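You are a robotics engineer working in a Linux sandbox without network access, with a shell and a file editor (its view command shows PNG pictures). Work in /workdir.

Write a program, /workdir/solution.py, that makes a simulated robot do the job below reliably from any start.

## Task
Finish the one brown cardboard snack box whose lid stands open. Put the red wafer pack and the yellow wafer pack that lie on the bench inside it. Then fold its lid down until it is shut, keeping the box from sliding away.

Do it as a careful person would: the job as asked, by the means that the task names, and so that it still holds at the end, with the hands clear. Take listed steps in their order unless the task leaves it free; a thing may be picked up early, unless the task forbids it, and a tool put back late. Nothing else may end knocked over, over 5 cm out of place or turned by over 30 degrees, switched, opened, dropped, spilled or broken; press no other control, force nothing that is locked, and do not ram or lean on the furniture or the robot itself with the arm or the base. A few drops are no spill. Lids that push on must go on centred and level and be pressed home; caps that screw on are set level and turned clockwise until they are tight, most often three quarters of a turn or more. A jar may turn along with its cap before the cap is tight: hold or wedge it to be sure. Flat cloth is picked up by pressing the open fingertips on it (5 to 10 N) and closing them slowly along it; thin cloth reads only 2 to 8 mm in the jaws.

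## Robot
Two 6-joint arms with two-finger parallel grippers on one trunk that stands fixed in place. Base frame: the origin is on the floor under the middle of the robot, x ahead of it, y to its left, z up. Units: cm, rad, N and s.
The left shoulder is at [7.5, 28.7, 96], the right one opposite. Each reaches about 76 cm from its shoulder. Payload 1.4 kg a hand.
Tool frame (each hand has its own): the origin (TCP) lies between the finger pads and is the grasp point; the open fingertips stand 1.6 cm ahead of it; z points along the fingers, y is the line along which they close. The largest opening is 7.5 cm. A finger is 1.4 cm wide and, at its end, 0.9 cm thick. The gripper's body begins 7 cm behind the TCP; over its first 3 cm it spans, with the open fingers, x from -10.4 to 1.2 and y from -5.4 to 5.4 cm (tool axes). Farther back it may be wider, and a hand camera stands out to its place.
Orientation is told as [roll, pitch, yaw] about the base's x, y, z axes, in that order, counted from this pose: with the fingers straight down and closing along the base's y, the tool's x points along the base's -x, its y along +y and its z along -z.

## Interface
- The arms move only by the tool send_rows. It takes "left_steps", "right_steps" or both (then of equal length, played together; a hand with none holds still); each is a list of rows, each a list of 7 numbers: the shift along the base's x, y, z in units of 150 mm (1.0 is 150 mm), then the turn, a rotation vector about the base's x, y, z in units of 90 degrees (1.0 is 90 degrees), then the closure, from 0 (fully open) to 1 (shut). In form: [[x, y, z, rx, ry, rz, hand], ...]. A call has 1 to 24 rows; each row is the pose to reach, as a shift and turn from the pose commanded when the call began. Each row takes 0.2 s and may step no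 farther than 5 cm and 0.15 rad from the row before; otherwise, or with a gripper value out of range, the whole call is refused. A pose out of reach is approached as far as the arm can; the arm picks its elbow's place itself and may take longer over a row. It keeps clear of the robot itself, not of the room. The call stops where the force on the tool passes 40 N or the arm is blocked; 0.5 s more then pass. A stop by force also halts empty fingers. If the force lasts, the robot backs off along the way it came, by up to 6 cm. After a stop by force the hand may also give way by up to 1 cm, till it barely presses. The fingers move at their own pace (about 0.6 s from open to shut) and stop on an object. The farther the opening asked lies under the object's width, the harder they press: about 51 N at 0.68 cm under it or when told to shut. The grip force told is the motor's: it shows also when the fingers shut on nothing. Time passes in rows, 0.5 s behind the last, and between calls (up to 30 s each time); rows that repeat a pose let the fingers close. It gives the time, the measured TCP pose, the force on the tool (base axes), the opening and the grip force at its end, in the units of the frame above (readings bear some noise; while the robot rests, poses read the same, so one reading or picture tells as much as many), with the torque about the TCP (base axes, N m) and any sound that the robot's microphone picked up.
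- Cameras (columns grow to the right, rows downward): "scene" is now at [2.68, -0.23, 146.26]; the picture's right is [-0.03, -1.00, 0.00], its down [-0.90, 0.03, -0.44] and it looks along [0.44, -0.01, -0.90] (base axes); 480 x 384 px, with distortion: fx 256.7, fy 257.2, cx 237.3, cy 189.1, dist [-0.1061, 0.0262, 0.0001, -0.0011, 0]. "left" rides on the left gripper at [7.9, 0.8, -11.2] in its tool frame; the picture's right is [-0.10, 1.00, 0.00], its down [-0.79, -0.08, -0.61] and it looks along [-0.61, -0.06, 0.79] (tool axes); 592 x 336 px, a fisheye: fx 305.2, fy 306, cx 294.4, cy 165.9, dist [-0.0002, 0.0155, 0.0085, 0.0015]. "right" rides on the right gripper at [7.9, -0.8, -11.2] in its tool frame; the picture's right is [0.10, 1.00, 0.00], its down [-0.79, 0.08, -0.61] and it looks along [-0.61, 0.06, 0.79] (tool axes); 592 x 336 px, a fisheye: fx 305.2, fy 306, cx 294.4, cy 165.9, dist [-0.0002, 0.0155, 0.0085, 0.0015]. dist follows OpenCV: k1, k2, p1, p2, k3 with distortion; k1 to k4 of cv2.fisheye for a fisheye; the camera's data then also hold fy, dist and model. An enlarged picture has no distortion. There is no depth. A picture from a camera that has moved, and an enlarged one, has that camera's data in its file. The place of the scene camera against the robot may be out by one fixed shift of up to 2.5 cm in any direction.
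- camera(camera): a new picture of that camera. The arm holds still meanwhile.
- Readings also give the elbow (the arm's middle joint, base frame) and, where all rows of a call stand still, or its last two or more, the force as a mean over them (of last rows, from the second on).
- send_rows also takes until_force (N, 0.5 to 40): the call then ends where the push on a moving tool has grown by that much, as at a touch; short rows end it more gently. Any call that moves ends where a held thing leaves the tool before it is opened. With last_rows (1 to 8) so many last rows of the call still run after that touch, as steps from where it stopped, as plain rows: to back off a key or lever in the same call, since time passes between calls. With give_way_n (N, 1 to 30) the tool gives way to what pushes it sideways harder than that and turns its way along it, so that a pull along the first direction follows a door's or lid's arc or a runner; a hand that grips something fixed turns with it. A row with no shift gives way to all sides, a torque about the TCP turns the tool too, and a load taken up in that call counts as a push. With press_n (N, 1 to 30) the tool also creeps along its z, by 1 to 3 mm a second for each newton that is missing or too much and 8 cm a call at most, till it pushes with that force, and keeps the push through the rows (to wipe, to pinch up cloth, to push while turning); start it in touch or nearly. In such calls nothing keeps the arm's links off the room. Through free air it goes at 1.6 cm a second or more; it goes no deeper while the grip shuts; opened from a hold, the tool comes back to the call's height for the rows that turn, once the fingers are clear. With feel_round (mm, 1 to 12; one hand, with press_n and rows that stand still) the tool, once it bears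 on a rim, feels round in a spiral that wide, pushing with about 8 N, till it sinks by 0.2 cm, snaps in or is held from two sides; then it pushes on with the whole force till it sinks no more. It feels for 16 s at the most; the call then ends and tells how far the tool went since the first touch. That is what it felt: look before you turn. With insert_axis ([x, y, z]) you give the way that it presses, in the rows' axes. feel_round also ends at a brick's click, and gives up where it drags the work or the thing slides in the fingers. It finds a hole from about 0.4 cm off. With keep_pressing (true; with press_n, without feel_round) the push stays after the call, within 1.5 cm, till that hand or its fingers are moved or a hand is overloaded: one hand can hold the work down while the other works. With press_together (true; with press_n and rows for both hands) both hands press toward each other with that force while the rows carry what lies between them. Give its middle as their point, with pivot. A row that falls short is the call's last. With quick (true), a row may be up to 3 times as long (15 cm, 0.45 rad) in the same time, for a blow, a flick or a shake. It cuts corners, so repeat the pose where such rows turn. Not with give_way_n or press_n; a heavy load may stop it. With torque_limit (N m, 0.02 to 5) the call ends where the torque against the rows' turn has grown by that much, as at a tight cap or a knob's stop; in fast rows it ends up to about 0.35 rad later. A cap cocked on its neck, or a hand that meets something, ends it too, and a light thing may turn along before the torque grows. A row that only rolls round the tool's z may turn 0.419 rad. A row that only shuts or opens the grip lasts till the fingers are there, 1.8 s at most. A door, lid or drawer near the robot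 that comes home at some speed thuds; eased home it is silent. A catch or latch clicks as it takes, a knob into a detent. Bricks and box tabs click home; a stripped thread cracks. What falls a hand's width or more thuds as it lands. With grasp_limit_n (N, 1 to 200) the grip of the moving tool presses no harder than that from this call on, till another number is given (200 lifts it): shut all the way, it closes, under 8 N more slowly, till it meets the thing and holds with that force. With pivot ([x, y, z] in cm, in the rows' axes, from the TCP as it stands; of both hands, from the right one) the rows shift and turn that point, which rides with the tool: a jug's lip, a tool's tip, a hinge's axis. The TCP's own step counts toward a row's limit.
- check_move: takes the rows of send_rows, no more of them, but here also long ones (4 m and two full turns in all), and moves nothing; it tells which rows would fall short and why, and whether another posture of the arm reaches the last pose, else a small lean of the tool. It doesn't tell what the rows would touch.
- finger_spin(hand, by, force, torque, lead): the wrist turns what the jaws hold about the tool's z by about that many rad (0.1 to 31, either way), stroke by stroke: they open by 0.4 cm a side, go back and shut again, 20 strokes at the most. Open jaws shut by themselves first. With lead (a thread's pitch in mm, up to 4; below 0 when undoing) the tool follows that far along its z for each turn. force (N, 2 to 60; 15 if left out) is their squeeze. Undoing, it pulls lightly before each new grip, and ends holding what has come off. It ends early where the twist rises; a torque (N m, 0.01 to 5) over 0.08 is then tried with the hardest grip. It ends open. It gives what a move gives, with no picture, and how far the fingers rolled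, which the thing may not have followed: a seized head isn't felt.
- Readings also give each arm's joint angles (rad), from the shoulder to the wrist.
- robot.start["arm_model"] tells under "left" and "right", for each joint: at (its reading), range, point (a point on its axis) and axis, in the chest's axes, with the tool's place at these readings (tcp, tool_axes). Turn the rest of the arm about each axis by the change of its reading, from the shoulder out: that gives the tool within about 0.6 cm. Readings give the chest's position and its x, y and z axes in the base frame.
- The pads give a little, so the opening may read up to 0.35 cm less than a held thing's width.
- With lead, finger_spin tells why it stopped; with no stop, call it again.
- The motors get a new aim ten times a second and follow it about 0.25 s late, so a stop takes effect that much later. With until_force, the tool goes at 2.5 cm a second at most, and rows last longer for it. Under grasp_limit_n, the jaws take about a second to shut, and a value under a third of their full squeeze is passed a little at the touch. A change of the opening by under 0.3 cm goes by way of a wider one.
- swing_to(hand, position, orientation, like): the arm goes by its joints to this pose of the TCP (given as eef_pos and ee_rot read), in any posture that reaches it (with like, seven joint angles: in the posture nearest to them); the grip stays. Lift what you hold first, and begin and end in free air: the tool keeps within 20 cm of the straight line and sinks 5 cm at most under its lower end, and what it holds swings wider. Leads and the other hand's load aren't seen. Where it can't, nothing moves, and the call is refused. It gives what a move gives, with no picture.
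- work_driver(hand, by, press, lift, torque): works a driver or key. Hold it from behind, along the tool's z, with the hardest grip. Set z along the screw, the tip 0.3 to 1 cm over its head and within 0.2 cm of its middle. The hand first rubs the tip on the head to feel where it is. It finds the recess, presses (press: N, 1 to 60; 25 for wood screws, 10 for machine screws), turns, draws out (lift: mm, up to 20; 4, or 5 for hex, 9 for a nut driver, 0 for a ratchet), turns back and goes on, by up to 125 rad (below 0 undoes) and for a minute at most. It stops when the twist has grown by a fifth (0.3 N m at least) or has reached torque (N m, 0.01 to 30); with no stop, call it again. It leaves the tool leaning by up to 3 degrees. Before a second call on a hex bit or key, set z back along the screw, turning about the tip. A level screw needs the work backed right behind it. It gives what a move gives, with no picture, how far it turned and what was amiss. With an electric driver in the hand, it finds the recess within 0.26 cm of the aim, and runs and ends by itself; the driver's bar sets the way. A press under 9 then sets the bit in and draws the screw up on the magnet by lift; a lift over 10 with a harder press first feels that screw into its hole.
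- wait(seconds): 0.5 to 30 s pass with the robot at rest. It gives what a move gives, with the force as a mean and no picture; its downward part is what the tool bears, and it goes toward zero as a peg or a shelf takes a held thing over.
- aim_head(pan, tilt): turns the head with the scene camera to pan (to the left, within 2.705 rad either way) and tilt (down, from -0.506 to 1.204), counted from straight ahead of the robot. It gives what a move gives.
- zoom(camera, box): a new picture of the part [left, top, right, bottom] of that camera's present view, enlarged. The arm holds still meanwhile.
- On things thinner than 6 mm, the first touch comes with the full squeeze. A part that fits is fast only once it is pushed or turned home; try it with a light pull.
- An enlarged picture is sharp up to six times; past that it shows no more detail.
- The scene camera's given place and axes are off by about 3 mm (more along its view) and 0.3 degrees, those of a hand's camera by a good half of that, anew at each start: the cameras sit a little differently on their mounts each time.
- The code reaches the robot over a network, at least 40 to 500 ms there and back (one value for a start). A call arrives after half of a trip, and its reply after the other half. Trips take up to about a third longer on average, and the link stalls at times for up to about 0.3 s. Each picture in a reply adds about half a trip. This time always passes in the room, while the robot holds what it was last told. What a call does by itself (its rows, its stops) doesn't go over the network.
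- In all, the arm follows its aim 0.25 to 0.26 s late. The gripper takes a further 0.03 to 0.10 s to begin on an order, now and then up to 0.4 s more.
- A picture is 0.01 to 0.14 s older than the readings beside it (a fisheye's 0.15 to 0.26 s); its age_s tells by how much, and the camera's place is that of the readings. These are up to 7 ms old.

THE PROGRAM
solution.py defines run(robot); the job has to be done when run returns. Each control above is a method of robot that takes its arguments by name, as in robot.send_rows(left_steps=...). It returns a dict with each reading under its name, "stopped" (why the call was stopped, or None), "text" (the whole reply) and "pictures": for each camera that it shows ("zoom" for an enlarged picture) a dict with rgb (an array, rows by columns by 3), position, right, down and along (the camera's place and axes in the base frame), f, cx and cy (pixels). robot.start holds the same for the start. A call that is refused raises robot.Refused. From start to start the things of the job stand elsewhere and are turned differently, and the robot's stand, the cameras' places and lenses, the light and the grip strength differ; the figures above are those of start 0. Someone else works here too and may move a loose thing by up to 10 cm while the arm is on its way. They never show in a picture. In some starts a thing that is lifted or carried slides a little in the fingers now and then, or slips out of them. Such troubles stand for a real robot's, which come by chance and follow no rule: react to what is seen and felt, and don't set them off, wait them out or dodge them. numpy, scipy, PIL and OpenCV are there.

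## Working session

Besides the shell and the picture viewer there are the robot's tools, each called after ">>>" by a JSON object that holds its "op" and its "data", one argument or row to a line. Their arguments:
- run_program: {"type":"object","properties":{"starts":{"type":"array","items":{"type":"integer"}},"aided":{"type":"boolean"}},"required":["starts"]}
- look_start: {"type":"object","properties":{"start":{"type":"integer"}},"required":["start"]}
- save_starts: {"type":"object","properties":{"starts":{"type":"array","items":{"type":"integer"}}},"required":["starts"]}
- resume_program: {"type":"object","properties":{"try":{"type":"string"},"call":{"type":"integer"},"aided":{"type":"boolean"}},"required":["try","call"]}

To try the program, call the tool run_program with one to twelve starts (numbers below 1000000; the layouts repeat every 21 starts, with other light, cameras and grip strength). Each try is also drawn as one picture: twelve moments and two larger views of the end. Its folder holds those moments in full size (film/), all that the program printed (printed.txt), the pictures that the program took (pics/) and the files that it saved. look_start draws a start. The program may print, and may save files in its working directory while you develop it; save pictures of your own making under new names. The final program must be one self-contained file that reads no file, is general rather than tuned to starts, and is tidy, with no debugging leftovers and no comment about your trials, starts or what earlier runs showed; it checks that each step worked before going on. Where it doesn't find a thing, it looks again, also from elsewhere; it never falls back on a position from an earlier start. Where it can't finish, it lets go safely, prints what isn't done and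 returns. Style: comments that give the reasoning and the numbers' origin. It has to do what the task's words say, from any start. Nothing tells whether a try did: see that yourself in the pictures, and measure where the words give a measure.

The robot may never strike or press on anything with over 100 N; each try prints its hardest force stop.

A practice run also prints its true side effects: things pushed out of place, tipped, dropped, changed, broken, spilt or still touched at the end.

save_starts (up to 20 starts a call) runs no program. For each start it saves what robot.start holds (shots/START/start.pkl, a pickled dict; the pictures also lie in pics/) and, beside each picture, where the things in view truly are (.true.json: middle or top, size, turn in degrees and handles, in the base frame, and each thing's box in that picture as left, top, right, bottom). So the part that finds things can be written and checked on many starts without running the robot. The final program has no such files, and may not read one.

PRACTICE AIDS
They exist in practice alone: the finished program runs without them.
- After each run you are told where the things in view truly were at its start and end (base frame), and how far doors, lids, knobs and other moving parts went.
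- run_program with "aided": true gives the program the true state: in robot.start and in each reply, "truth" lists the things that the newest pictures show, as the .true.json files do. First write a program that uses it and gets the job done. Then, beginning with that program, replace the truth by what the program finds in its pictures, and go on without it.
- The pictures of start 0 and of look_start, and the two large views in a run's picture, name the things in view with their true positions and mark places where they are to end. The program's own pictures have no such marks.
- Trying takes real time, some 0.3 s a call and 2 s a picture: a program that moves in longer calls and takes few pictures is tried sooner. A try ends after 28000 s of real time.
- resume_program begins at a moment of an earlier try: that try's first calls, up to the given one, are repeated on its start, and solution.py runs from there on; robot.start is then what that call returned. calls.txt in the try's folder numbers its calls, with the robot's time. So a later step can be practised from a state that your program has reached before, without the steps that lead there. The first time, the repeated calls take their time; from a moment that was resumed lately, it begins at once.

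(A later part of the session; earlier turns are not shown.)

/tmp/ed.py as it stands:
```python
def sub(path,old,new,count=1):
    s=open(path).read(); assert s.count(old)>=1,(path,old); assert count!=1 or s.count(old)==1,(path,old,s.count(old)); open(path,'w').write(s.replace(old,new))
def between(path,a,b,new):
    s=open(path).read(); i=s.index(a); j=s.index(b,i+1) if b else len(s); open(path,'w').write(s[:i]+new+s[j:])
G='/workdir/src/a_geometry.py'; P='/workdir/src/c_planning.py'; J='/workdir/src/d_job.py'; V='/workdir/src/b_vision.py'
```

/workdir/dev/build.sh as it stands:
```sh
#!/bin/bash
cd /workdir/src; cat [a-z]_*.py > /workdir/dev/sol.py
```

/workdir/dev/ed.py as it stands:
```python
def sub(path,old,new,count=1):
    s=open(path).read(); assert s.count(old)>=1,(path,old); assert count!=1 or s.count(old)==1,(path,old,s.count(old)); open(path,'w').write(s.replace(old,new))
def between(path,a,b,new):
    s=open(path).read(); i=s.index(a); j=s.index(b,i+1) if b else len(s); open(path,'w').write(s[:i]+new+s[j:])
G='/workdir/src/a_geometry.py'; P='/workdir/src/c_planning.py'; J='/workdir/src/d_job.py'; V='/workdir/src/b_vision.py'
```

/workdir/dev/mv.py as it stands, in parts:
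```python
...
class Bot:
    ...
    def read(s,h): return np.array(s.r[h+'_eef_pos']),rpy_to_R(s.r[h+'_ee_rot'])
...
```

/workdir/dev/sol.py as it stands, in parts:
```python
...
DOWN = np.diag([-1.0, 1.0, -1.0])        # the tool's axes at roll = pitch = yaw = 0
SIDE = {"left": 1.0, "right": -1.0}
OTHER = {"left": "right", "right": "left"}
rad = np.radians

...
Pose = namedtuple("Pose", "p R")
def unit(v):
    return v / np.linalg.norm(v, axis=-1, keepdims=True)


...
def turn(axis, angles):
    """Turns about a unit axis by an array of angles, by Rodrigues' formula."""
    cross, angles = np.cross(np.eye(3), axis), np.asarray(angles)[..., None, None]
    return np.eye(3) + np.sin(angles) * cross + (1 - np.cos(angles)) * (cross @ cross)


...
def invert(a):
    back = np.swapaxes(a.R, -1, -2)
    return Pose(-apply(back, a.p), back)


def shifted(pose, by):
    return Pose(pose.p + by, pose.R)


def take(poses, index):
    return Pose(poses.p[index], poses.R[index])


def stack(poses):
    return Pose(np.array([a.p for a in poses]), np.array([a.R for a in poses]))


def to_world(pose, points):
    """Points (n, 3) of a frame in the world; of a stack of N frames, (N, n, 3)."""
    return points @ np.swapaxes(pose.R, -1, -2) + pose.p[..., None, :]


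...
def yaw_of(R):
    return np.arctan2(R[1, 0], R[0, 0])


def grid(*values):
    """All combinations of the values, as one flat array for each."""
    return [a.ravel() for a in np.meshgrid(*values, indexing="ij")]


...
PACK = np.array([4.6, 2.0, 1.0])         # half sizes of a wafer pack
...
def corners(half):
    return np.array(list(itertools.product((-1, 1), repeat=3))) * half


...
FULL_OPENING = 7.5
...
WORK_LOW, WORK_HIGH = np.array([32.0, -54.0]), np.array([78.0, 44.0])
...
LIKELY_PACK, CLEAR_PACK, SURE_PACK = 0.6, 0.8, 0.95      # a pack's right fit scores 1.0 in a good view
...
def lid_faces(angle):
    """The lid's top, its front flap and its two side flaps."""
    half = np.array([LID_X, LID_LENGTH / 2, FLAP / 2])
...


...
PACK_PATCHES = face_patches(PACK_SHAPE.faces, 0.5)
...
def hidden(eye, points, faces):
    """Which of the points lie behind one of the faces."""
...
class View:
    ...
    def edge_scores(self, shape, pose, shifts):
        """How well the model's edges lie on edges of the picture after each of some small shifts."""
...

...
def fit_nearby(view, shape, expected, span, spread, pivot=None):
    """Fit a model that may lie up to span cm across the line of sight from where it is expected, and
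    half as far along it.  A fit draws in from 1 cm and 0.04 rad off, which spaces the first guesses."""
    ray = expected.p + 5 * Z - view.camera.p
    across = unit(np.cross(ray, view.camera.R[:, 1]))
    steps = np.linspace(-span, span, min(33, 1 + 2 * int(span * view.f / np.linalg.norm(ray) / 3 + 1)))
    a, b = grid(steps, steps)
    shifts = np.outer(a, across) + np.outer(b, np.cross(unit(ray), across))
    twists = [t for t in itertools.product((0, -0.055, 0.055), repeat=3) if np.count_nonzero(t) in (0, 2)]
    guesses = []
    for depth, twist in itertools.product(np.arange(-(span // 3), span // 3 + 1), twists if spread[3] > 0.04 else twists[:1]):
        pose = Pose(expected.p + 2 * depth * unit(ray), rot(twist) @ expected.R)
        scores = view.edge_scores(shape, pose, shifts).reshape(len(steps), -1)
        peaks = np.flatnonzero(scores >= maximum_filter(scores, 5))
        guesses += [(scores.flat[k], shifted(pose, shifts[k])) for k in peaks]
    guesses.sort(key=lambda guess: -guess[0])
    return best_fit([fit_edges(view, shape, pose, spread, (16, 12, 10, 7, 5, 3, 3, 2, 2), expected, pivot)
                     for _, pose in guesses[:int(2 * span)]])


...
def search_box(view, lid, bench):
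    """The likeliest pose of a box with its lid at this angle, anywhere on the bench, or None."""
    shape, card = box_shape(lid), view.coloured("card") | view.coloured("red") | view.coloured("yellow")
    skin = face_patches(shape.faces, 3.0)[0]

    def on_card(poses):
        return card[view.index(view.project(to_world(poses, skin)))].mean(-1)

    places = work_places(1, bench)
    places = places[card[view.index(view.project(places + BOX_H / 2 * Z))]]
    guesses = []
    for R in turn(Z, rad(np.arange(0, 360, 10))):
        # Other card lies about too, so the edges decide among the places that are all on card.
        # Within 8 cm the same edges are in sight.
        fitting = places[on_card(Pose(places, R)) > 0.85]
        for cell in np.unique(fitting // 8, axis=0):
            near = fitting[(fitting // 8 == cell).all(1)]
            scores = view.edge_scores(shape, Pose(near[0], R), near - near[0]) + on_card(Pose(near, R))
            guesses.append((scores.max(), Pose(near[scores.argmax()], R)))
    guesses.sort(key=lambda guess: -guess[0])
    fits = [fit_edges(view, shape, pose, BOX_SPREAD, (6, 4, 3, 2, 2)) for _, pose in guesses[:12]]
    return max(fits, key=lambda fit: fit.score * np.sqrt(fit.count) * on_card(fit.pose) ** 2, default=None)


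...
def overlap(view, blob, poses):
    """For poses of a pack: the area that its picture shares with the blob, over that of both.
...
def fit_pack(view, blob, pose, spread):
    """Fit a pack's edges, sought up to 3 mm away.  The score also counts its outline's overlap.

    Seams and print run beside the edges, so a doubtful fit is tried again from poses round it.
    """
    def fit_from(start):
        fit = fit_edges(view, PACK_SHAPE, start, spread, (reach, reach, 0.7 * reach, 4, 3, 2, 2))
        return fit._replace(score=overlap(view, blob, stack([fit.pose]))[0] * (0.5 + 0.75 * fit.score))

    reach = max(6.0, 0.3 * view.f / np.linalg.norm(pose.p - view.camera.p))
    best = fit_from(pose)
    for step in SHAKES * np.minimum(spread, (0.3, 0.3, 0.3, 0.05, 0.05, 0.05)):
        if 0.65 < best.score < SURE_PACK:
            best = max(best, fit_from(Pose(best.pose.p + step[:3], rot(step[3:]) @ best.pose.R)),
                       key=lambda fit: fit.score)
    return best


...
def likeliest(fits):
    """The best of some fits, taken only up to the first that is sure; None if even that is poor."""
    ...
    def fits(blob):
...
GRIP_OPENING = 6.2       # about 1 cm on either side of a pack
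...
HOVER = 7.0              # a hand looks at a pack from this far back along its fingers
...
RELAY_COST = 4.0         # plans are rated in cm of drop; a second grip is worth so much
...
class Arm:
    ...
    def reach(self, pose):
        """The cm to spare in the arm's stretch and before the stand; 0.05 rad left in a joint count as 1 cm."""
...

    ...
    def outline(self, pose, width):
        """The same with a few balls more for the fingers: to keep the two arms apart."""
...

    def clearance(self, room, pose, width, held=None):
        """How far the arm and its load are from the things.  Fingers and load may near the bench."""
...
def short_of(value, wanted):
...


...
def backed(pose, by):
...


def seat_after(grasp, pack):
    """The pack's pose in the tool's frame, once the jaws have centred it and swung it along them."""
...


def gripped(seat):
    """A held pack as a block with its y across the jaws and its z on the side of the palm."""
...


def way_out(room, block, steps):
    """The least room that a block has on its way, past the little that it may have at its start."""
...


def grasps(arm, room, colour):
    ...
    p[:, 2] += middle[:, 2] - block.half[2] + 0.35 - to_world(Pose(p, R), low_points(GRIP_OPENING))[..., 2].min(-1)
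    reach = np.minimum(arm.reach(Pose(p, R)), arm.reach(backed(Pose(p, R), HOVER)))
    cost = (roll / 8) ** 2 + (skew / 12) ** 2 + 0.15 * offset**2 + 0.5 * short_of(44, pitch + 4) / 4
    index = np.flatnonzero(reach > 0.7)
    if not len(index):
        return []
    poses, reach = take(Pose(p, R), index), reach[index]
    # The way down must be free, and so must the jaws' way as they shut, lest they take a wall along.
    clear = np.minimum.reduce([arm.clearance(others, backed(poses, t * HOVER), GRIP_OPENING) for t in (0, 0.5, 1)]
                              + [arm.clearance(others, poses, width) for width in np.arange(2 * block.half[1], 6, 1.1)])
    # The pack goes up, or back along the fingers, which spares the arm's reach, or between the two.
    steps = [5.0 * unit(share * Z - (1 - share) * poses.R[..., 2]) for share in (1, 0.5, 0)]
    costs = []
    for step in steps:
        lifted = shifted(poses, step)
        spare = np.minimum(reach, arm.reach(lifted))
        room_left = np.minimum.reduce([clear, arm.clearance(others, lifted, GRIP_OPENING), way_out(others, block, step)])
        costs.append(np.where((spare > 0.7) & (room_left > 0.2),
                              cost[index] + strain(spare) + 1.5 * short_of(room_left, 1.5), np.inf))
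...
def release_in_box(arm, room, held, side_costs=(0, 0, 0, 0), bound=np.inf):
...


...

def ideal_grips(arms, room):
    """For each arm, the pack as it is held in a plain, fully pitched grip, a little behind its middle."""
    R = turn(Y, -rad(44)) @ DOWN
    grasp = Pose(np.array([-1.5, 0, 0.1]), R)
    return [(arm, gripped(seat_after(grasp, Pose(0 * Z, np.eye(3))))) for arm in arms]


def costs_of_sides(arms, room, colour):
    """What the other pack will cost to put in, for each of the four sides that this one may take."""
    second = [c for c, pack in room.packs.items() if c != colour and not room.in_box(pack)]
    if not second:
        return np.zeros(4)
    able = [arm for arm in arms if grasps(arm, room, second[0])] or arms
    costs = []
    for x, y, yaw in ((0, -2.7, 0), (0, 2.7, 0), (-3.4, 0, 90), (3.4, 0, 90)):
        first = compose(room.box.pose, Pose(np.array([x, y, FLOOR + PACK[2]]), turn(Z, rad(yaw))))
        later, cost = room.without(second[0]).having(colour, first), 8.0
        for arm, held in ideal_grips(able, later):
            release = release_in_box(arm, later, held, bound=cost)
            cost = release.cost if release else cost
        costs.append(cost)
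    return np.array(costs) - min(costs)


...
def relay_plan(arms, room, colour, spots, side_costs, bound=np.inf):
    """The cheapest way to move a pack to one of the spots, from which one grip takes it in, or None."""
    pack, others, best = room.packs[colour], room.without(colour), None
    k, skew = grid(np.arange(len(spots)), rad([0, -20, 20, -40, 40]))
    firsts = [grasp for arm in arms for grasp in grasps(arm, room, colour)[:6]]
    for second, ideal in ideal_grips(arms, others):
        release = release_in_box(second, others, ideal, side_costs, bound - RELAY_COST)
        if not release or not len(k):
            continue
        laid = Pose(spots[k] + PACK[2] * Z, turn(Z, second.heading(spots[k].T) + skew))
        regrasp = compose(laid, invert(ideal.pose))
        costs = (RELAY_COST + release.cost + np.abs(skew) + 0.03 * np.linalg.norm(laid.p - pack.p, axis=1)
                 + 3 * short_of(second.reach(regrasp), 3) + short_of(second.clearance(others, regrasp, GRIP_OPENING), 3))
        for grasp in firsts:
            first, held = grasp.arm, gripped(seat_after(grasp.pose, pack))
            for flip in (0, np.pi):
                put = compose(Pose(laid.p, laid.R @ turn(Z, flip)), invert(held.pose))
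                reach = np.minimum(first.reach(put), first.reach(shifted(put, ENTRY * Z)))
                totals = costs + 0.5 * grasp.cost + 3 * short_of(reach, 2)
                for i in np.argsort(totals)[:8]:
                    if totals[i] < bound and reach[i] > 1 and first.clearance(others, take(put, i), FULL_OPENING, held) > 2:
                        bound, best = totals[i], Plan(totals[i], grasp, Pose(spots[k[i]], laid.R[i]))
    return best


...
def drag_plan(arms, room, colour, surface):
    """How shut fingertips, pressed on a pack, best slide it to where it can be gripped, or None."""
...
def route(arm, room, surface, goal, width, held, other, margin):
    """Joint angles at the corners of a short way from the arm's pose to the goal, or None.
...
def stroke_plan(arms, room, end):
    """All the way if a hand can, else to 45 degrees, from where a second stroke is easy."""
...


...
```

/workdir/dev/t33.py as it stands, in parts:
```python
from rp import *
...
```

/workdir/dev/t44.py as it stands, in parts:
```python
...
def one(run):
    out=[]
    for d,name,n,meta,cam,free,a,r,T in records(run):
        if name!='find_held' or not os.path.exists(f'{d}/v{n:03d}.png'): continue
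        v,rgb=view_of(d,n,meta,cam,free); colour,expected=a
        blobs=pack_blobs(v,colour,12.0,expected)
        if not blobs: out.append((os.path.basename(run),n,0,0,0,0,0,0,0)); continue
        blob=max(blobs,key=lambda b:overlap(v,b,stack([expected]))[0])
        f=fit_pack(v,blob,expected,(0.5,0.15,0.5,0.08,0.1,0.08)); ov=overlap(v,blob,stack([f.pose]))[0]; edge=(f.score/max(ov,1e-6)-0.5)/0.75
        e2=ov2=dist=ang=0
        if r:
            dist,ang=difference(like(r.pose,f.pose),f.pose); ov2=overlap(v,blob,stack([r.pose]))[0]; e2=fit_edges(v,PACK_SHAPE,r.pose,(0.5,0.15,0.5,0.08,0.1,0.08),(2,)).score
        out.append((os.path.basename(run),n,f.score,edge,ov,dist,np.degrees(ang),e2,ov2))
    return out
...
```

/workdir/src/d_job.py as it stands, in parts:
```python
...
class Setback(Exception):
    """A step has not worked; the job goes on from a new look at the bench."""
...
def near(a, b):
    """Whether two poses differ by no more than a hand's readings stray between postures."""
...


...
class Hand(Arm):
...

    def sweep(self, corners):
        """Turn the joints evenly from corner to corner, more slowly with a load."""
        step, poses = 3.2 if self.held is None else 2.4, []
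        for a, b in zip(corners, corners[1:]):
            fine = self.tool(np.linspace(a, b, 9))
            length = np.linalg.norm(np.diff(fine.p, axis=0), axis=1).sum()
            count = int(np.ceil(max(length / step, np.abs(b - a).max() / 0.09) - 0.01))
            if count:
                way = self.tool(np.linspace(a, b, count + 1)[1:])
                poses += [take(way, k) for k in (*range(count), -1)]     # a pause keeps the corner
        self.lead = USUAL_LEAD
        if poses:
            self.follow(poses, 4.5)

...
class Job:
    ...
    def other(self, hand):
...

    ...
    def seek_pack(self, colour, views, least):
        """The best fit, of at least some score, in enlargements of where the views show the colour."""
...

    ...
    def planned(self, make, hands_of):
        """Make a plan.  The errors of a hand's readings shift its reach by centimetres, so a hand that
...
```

View /tmp/m.png

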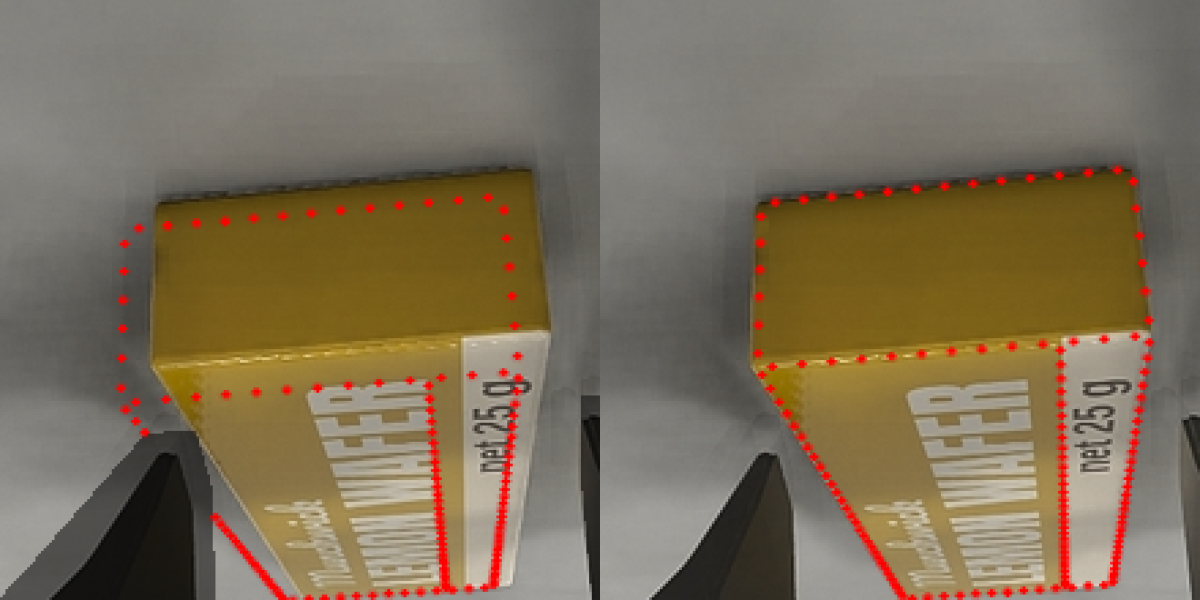

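```bash
cd /workdir/dev; export OMP_NUM_THREADS=1 OPENBLAS_NUM_THREADS=1; cat > /tmp/e.py <<'E'
from ed import *
sub(V,'''if 0.65 < best.score < SURE_PACK:''','''if LIKELY_PACK < best.score < SURE_PACK:''')
E
PYTHONPATH=. python3 /tmp/e.py; bash build.sh; python3 t33.py 041_start63:54 | cut -c1-200; cat t35.py | head -30; time python3 t35.py 028 029 2>&1 | tail -15
```

```text
041_start63 54 find_pack yellow old Fit(0.65 n135 P([46.1 24.7 74.3] z[0.   0.01 1.  ] y-129)) new Fit(0.98 n141 P([45.3 26.6 73.2] z[-0.01 -0.01  1.  ] y-109)) 0.2s
from rp import *
import multiprocessing as mp
def one(d):
    out=[]; T0=0; N=0; nb=0
    for d,name,n,meta,cam,free,a,r,T in records(d):
        if name not in('find_pack','find_held'): continue
        v,rgb=view_of(d,n,meta,cam,free); t=time.process_time(); new=getattr(sol,name)(v,*a); t=time.process_time()-t; T0+=t; N+=1
        if bool(new)!=bool(r) or new and (abs(new.score-r.score)>0.03 or np.linalg.norm(new.pose.p-r.pose.p)>0.15): out.append(f'  {d[14:]} {n} {name} {a[0]} old {fmt(r)} new {fmt(new)} {t:.1f}s')
    return f'{d[14:]} {N} calls {T0:.0f}s'+''.join('\n'+o for o in out)
with mp.Pool(2) as p: print('\n'.join(p.map(one,sum([sorted(glob.glob(f'/workdir/runs/{r}_*')) for r in sys.argv[1:]],[]),1)))
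028_start128 15 calls 3s
028_start129 15 calls 5s
028_start131 15 calls 4s
028_start133 15 calls 22s
028_start134 17 calls 4s
028_start135 15 calls 3s
028_start136 15 calls 20s
028_start138 15 calls 2s
028_start140 17 calls 4s
028_start145 17 calls 9s
  028_start145 63 find_pack yellow old Fit(0.80 n141 P([72.  23.8 73.2] z[-0.04  0.03  1.  ] y-31)) new Fit(0.97 n141 P([72.1 23.7 73. ] z[-0.01 -0.    1.  ] y-30)) 0.2s
029_start151 23 calls 31s
029_start152 24 calls 5s
029_start153 17 calls 31s
029_start161 24 calls 6s
real	1m33.875s
user	2m54.864s
sys	0m1.841s
```

```bash
cd /workdir/dev; awk 'length>115{print FILENAME":"FNR": "length": "$0}' ../src/*.py | cut -c1-190; python3 - <<'E'
import ast,re,collections
src=open('sol.py').read(); t=ast.parse(src)
names=collections.Counter(re.findall(r'\b\w+\b',src))
for n in ast.walk(t):
    if isinstance(n,(ast.FunctionDef,ast.ClassDef)) and names[n.name]<2: print('unused def',n.name)
for n in t.body:
    if isinstance(n,ast.Assign):
        for x in ast.walk(n.targets[0]):
            if isinstance(x,ast.Name) and names[x.id]<2: print('unused',x.id)
for f in ast.walk(t):
    if isinstance(f,ast.FunctionDef):
        loads={x.id for x in ast.walk(f) if isinstance(x,ast.Name) and isinstance(x.ctx,ast.Load)}
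        for x in ast.walk(f):
            if isinstance(x,ast.Name) and isinstance(x.ctx,ast.Store) and x.id not in loads and x.id!='_': print(f.name,'local',x.id)
        for a in f.args.args:
            if a.arg not in loads and a.arg!='self': print(f.name,'arg',a.arg)
E
```

```text
../src/b_vision.py:238: 126:     for depth, twist in itertools.product(np.arange(-(span // 3), span // 3 + 1), twists if spread[3] > 0.04 else twists[:1]):
../src/b_vision.py:255: 125:     return np.column_stack(grid(*[np.arange(low, high - step / 2, step) for low, high in zip(WORK_LOW, WORK_HIGH)], [bench]))
../src/b_vision.py:291: 118:         return np.sum(strength * np.exp(-0.5 * (offsets / 1.8) ** 2) - 0.3) - doubt * min(1, 4 * abs(angle - box.lid))
../src/b_vision.py:484: 117:     return likeliest(fits(max(blobs, key=lambda blob: overlap(view, blob, stack([expected]))[0]))) if blobs else None
../src/c_planning.py:202: 120:                               + [arm.clearance(others, poses, width) for width in np.arange(2 * block.half[1], 6, 1.1)])
../src/c_planning.py:209: 121:         room_left = np.minimum.reduce([clear, arm.clearance(others, lifted, GRIP_OPENING), way_out(others, block, step)])
../src/c_planning.py:348: 121:                  + 3 * short_of(second.reach(regrasp), 3) + short_of(second.clearance(others, regrasp, GRIP_OPENING), 3))
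../src/c_planning.py:356: 124:                     if totals[i] < bound and reach[i] > 1 and first.clearance(others, take(put, i), FULL_OPENING, held) > 2:
../src/c_planning.py:482: 116:     lengths = np.maximum(np.linalg.norm(places.p[:, None] - places.p, axis=-1), 12 * np.abs(q[:, None] - q).max(-1))
../src/d_job.py:85: 125:                     self.command = shifted(self.reading, unit(pull + 1e-9) * short_of(float(short[2]), np.linalg.norm(pull)))
../src/d_job.py:293: 121:             fit = self.seek_pack(colour, [around], CLEAR_PACK) if stowed else self.seek_pack(colour, [view], LIKELY_PACK)
../src/d_job.py:313: 118:         corners = route(hand, self.room, self.surface, goal, width, hand.held, other.outline(other.pose, other.width),
../src/d_job.py:403: 124:             if hidden(view.camera.p, to_world(known, PACK_PATCHES[0]), to_world(box.pose, lid_faces(box.lid))).mean() > 0.4:
../src/d_job.py:460: 116:         plan = self.planned(lambda: drag_plan(self.hands, self.room, colour, self.surface), lambda plan: [plan.arm])
../src/d_job.py:505: 119:             if distance + 0.5 * PACK[0] * angle < 0.6 and hand.reach(stack([release.entry, release.pose])).min() > 0.4:
../src/d_job.py:516: 118:         frames = [Pose(np.append(place[:2], self.room.bench), turn(Z, yaw_of(pack.R))) for place in [pack.p] + places]
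../src/d_job.py:565: 117:         plan = self.planned(lambda: stroke_plan(self.hands, self.room, end), lambda plan: [plan.pusher, plan.holder])
unused OTHER
ideal_grips arg room
```

```bash
cd /workdir/dev; export OMP_NUM_THREADS=1 OPENBLAS_NUM_THREADS=1; cat > /tmp/e.py <<'E'
from ed import *
sub(G,'''OTHER = {"left": "right", "right": "left"}
''','')
sub(V,'''    twists = [t for t in itertools.product((0, -0.055, 0.055), repeat=3) if np.count_nonzero(t) in (0, 2)]
    guesses = []
    for depth, twist in itertools.product(np.arange(-(span // 3), span // 3 + 1), twists if spread[3] > 0.04 else twists[:1]):
''','''    angles = (0, -0.055, 0.055) if spread[3] > 0.04 else (0,)
    twists = [t for t in itertools.product(angles, repeat=3) if np.count_nonzero(t) in (0, 2)]
    guesses = []
    for depth, twist in itertools.product(np.arange(-(span // 3), span // 3 + 1), twists):
''')
sub(V,'''    return np.column_stack(grid(*[np.arange(low, high - step / 2, step) for low, high in zip(WORK_LOW, WORK_HIGH)], [bench]))
''','''    x, y = (np.arange(low, high - step / 2, step) for low, high in zip(WORK_LOW, WORK_HIGH))
    return np.column_stack(grid(x, y, [bench]))
''')
sub(V,'''            near = fitting[(fitting // 8 == cell).all(1)]
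            scores = view.edge_scores(shape, Pose(near[0], R), near - near[0]) + on_card(Pose(near, R))
            guesses.append((scores.max(), Pose(near[scores.argmax()], R)))
''','''            group = fitting[(fitting // 8 == cell).all(1)]
            scores = view.edge_scores(shape, Pose(group[0], R), group - group[0]) + on_card(Pose(group, R))
            guesses.append((scores.max(), Pose(group[scores.argmax()], R)))
''')
sub(V,'''        return np.sum(strength * np.exp(-0.5 * (offsets / 1.8) ** 2) - 0.3) - doubt * min(1, 4 * abs(angle - box.lid))
''','''        found = strength * np.exp(-0.5 * (offsets / 1.8) ** 2)
        return np.sum(found - 0.3) - doubt * min(1, 4 * abs(angle - box.lid))
''')
sub(V,'''    return likeliest(fits(max(blobs, key=lambda blob: overlap(view, blob, stack([expected]))[0]))) if blobs else None
''','''    if not blobs:
        return None
    return likeliest(fits(max(blobs, key=lambda blob: overlap(view, blob, stack([expected]))[0])))
''')
sub(P,'''    clear = np.minimum.reduce([arm.clearance(others, backed(poses, t * HOVER), GRIP_OPENING) for t in (0, 0.5, 1)]
                              + [arm.clearance(others, poses, width) for width in np.arange(2 * block.half[1], 6, 1.1)])
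''','''    coming = [arm.clearance(others, backed(poses, t * HOVER), GRIP_OPENING) for t in (0, 0.5, 1)]
    shutting = [arm.clearance(others, poses, width) for width in np.arange(2 * block.half[1], 6, 1.1)]
    clear = np.minimum.reduce(coming + shutting)
''')
sub(P,'''        room_left = np.minimum.reduce([clear, arm.clearance(others, lifted, GRIP_OPENING), way_out(others, block, step)])
''','''        room_left = np.minimum.reduce([clear, arm.clearance(others, lifted, GRIP_OPENING),
                                       way_out(others, block, step)])
''')
sub(P,'''                 + 3 * short_of(second.reach(regrasp), 3) + short_of(second.clearance(others, regrasp, GRIP_OPENING), 3))
''','''                 + 3 * short_of(second.reach(regrasp), 3)
                 + short_of(second.clearance(others, regrasp, GRIP_OPENING), 3))
''')
sub(P,'''                    if totals[i] < bound and reach[i] > 1 and first.clearance(others, take(put, i), FULL_OPENING, held) > 2:
''','''                    if (totals[i] < bound and reach[i] > 1
                            and first.clearance(others, take(put, i), FULL_OPENING, held) > 2):
''')
sub(P,'''    lengths = np.maximum(np.linalg.norm(places.p[:, None] - places.p, axis=-1), 12 * np.abs(q[:, None] - q).max(-1))
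''','''    lengths = np.linalg.norm(places.p[:, None] - places.p, axis=-1)
    lengths = np.maximum(lengths, 12 * np.abs(q[:, None] - q).max(-1))
''')
sub(P,'''def ideal_grips(arms, room):
    """For each arm, the pack as it is held in a plain, fully pitched grip, a little behind its middle."""
    R = turn(Y, -rad(44)) @ DOWN
    grasp = Pose(np.array([-1.5, 0, 0.1]), R)
    return [(arm, gripped(seat_after(grasp, Pose(0 * Z, np.eye(3))))) for arm in arms]
''','''def plain_hold():
    """The pack as it is held in a plain, fully pitched grip, a little behind its middle."""
    grasp = Pose(np.array([-1.5, 0, 0.1]), turn(Y, -rad(44)) @ DOWN)
    return gripped(seat_after(grasp, Pose(0 * Z, np.eye(3))))
''')
sub(P,'''        for arm, held in ideal_grips(able, later):
            release = release_in_box(arm, later, held, bound=cost)
''','''        for arm in able:
            release = release_in_box(arm, later, plain_hold(), bound=cost)
''')
sub(P,'''    for second, ideal in ideal_grips(arms, others):
        release = release_in_box(second, others, ideal, side_costs, bound - RELAY_COST)
''','''    for second in arms:
        release = release_in_box(second, others, plain_hold(), side_costs, bound - RELAY_COST)
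''')
sub(P,'''invert(ideal.pose))''','''invert(plain_hold().pose))''')
sub(J,'''                    self.command = shifted(self.reading, unit(pull + 1e-9) * short_of(float(short[2]), np.linalg.norm(pull)))
''','''                    gained = short_of(float(short[2]), np.linalg.norm(pull))
                    self.command = shifted(self.reading, gained * unit(pull + 1e-9))
''')
sub(J,'''            fit = self.seek_pack(colour, [around], CLEAR_PACK) if stowed else self.seek_pack(colour, [view], LIKELY_PACK)
''','''            fit = self.seek_pack(colour, [around if stowed else view], CLEAR_PACK if stowed else LIKELY_PACK)
''')
sub(J,'''        corners = route(hand, self.room, self.surface, goal, width, hand.held, other.outline(other.pose, other.width),
                        margin if hand.sighted else margin + 3)
        if corners is None:
            raise Setback(f"the {hand.side} arm has no free way")
        hand.sweep(corners)
''','''        way = route(hand, self.room, self.surface, goal, width, hand.held,
                    other.outline(other.pose, other.width), margin if hand.sighted else margin + 3)
        if way is None:
            raise Setback(f"the {hand.side} arm has no free way")
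        hand.sweep(way)
''')
sub(J,'''    def sweep(self, corners):''','''    def sweep(self, postures):''')
sub(J,'''        for a, b in zip(corners, corners[1:]):''','''        for a, b in zip(postures, postures[1:]):''')
sub(J,'''"""Turn the joints evenly from corner to corner, more slowly with a load."""''','''"""Turn the joints evenly from posture to posture, more slowly with a load."""''')
sub(J,'''            if hidden(view.camera.p, to_world(known, PACK_PATCHES[0]), to_world(box.pose, lid_faces(box.lid))).mean() > 0.4:
''','''            lid = to_world(box.pose, lid_faces(box.lid))
            if hidden(view.camera.p, to_world(known, PACK_PATCHES[0]), lid).mean() > 0.4:
''')
sub(J,'''        plan = self.planned(lambda: drag_plan(self.hands, self.room, colour, self.surface), lambda plan: [plan.arm])
''','''        plan = self.planned(lambda: drag_plan(self.hands, self.room, colour, self.surface),
                            lambda plan: [plan.arm])
''')
sub(J,'''            if distance + 0.5 * PACK[0] * angle < 0.6 and hand.reach(stack([release.entry, release.pose])).min() > 0.4:
''','''            reach = hand.reach(stack([release.entry, release.pose])).min()
            if reach > 0.4 and distance + 0.5 * PACK[0] * angle < 0.6:
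''')
sub(J,'''        frames = [Pose(np.append(place[:2], self.room.bench), turn(Z, yaw_of(pack.R))) for place in [pack.p] + places]
''','''        frames = [Pose(np.append(place[:2], self.room.bench), turn(Z, yaw_of(pack.R)))
                  for place in [pack.p] + places]
''')
sub(J,'''        plan = self.planned(lambda: stroke_plan(self.hands, self.room, end), lambda plan: [plan.pusher, plan.holder])
''','''        plan = self.planned(lambda: stroke_plan(self.hands, self.room, end),
                            lambda plan: [plan.pusher, plan.holder])
''')
E
PYTHONPATH=. python3 /tmp/e.py; bash build.sh; python3 -c "import sol"; sed -n 72,92p ../src/d_job.py; cat scenarios.json
```

```text
        """
        for first in range(0, len(commands), ROWS_PER_CALL):
            part = commands[first:first + ROWS_PER_CALL]
            rows = [[*((a.p - self.command.p) / 15).tolist(),
                     *(rotvec(a.R @ self.command.R.T) / (np.pi / 2)).tolist(), self.closure] for a in part]
            reply = self.robot.send_rows(**{self.side + "_steps": rows}, **options)
            self.note(reply)
            self.command = part[-1]
            if reply["stopped"] or "out of reach" in reply["text"]:
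                self.command, self.lead = self.reading, USUAL_LEAD
                short = re.search(r"row (\d+):.*short by ([\d.]+) cm", reply["text"])
                if short and not reply["stopped"]:
                    pull = part[int(short[1]) - 1].p - self.reading.p
                    gained = short_of(float(short[2]), np.linalg.norm(pull))
                    self.command = shifted(self.reading, gained * unit(pull + 1e-9))
                raise Setback(f"the {self.side} arm was stopped ({reply['stopped'] or 'out of reach'})")

    def within_reach(self, command):
        """A row that is out of reach would end its call."""
        return arm_at(self.side, joints_for(self.side, command)[0].clip(LOWEST + 0.02, HIGHEST - 0.02))[0]

[]
```

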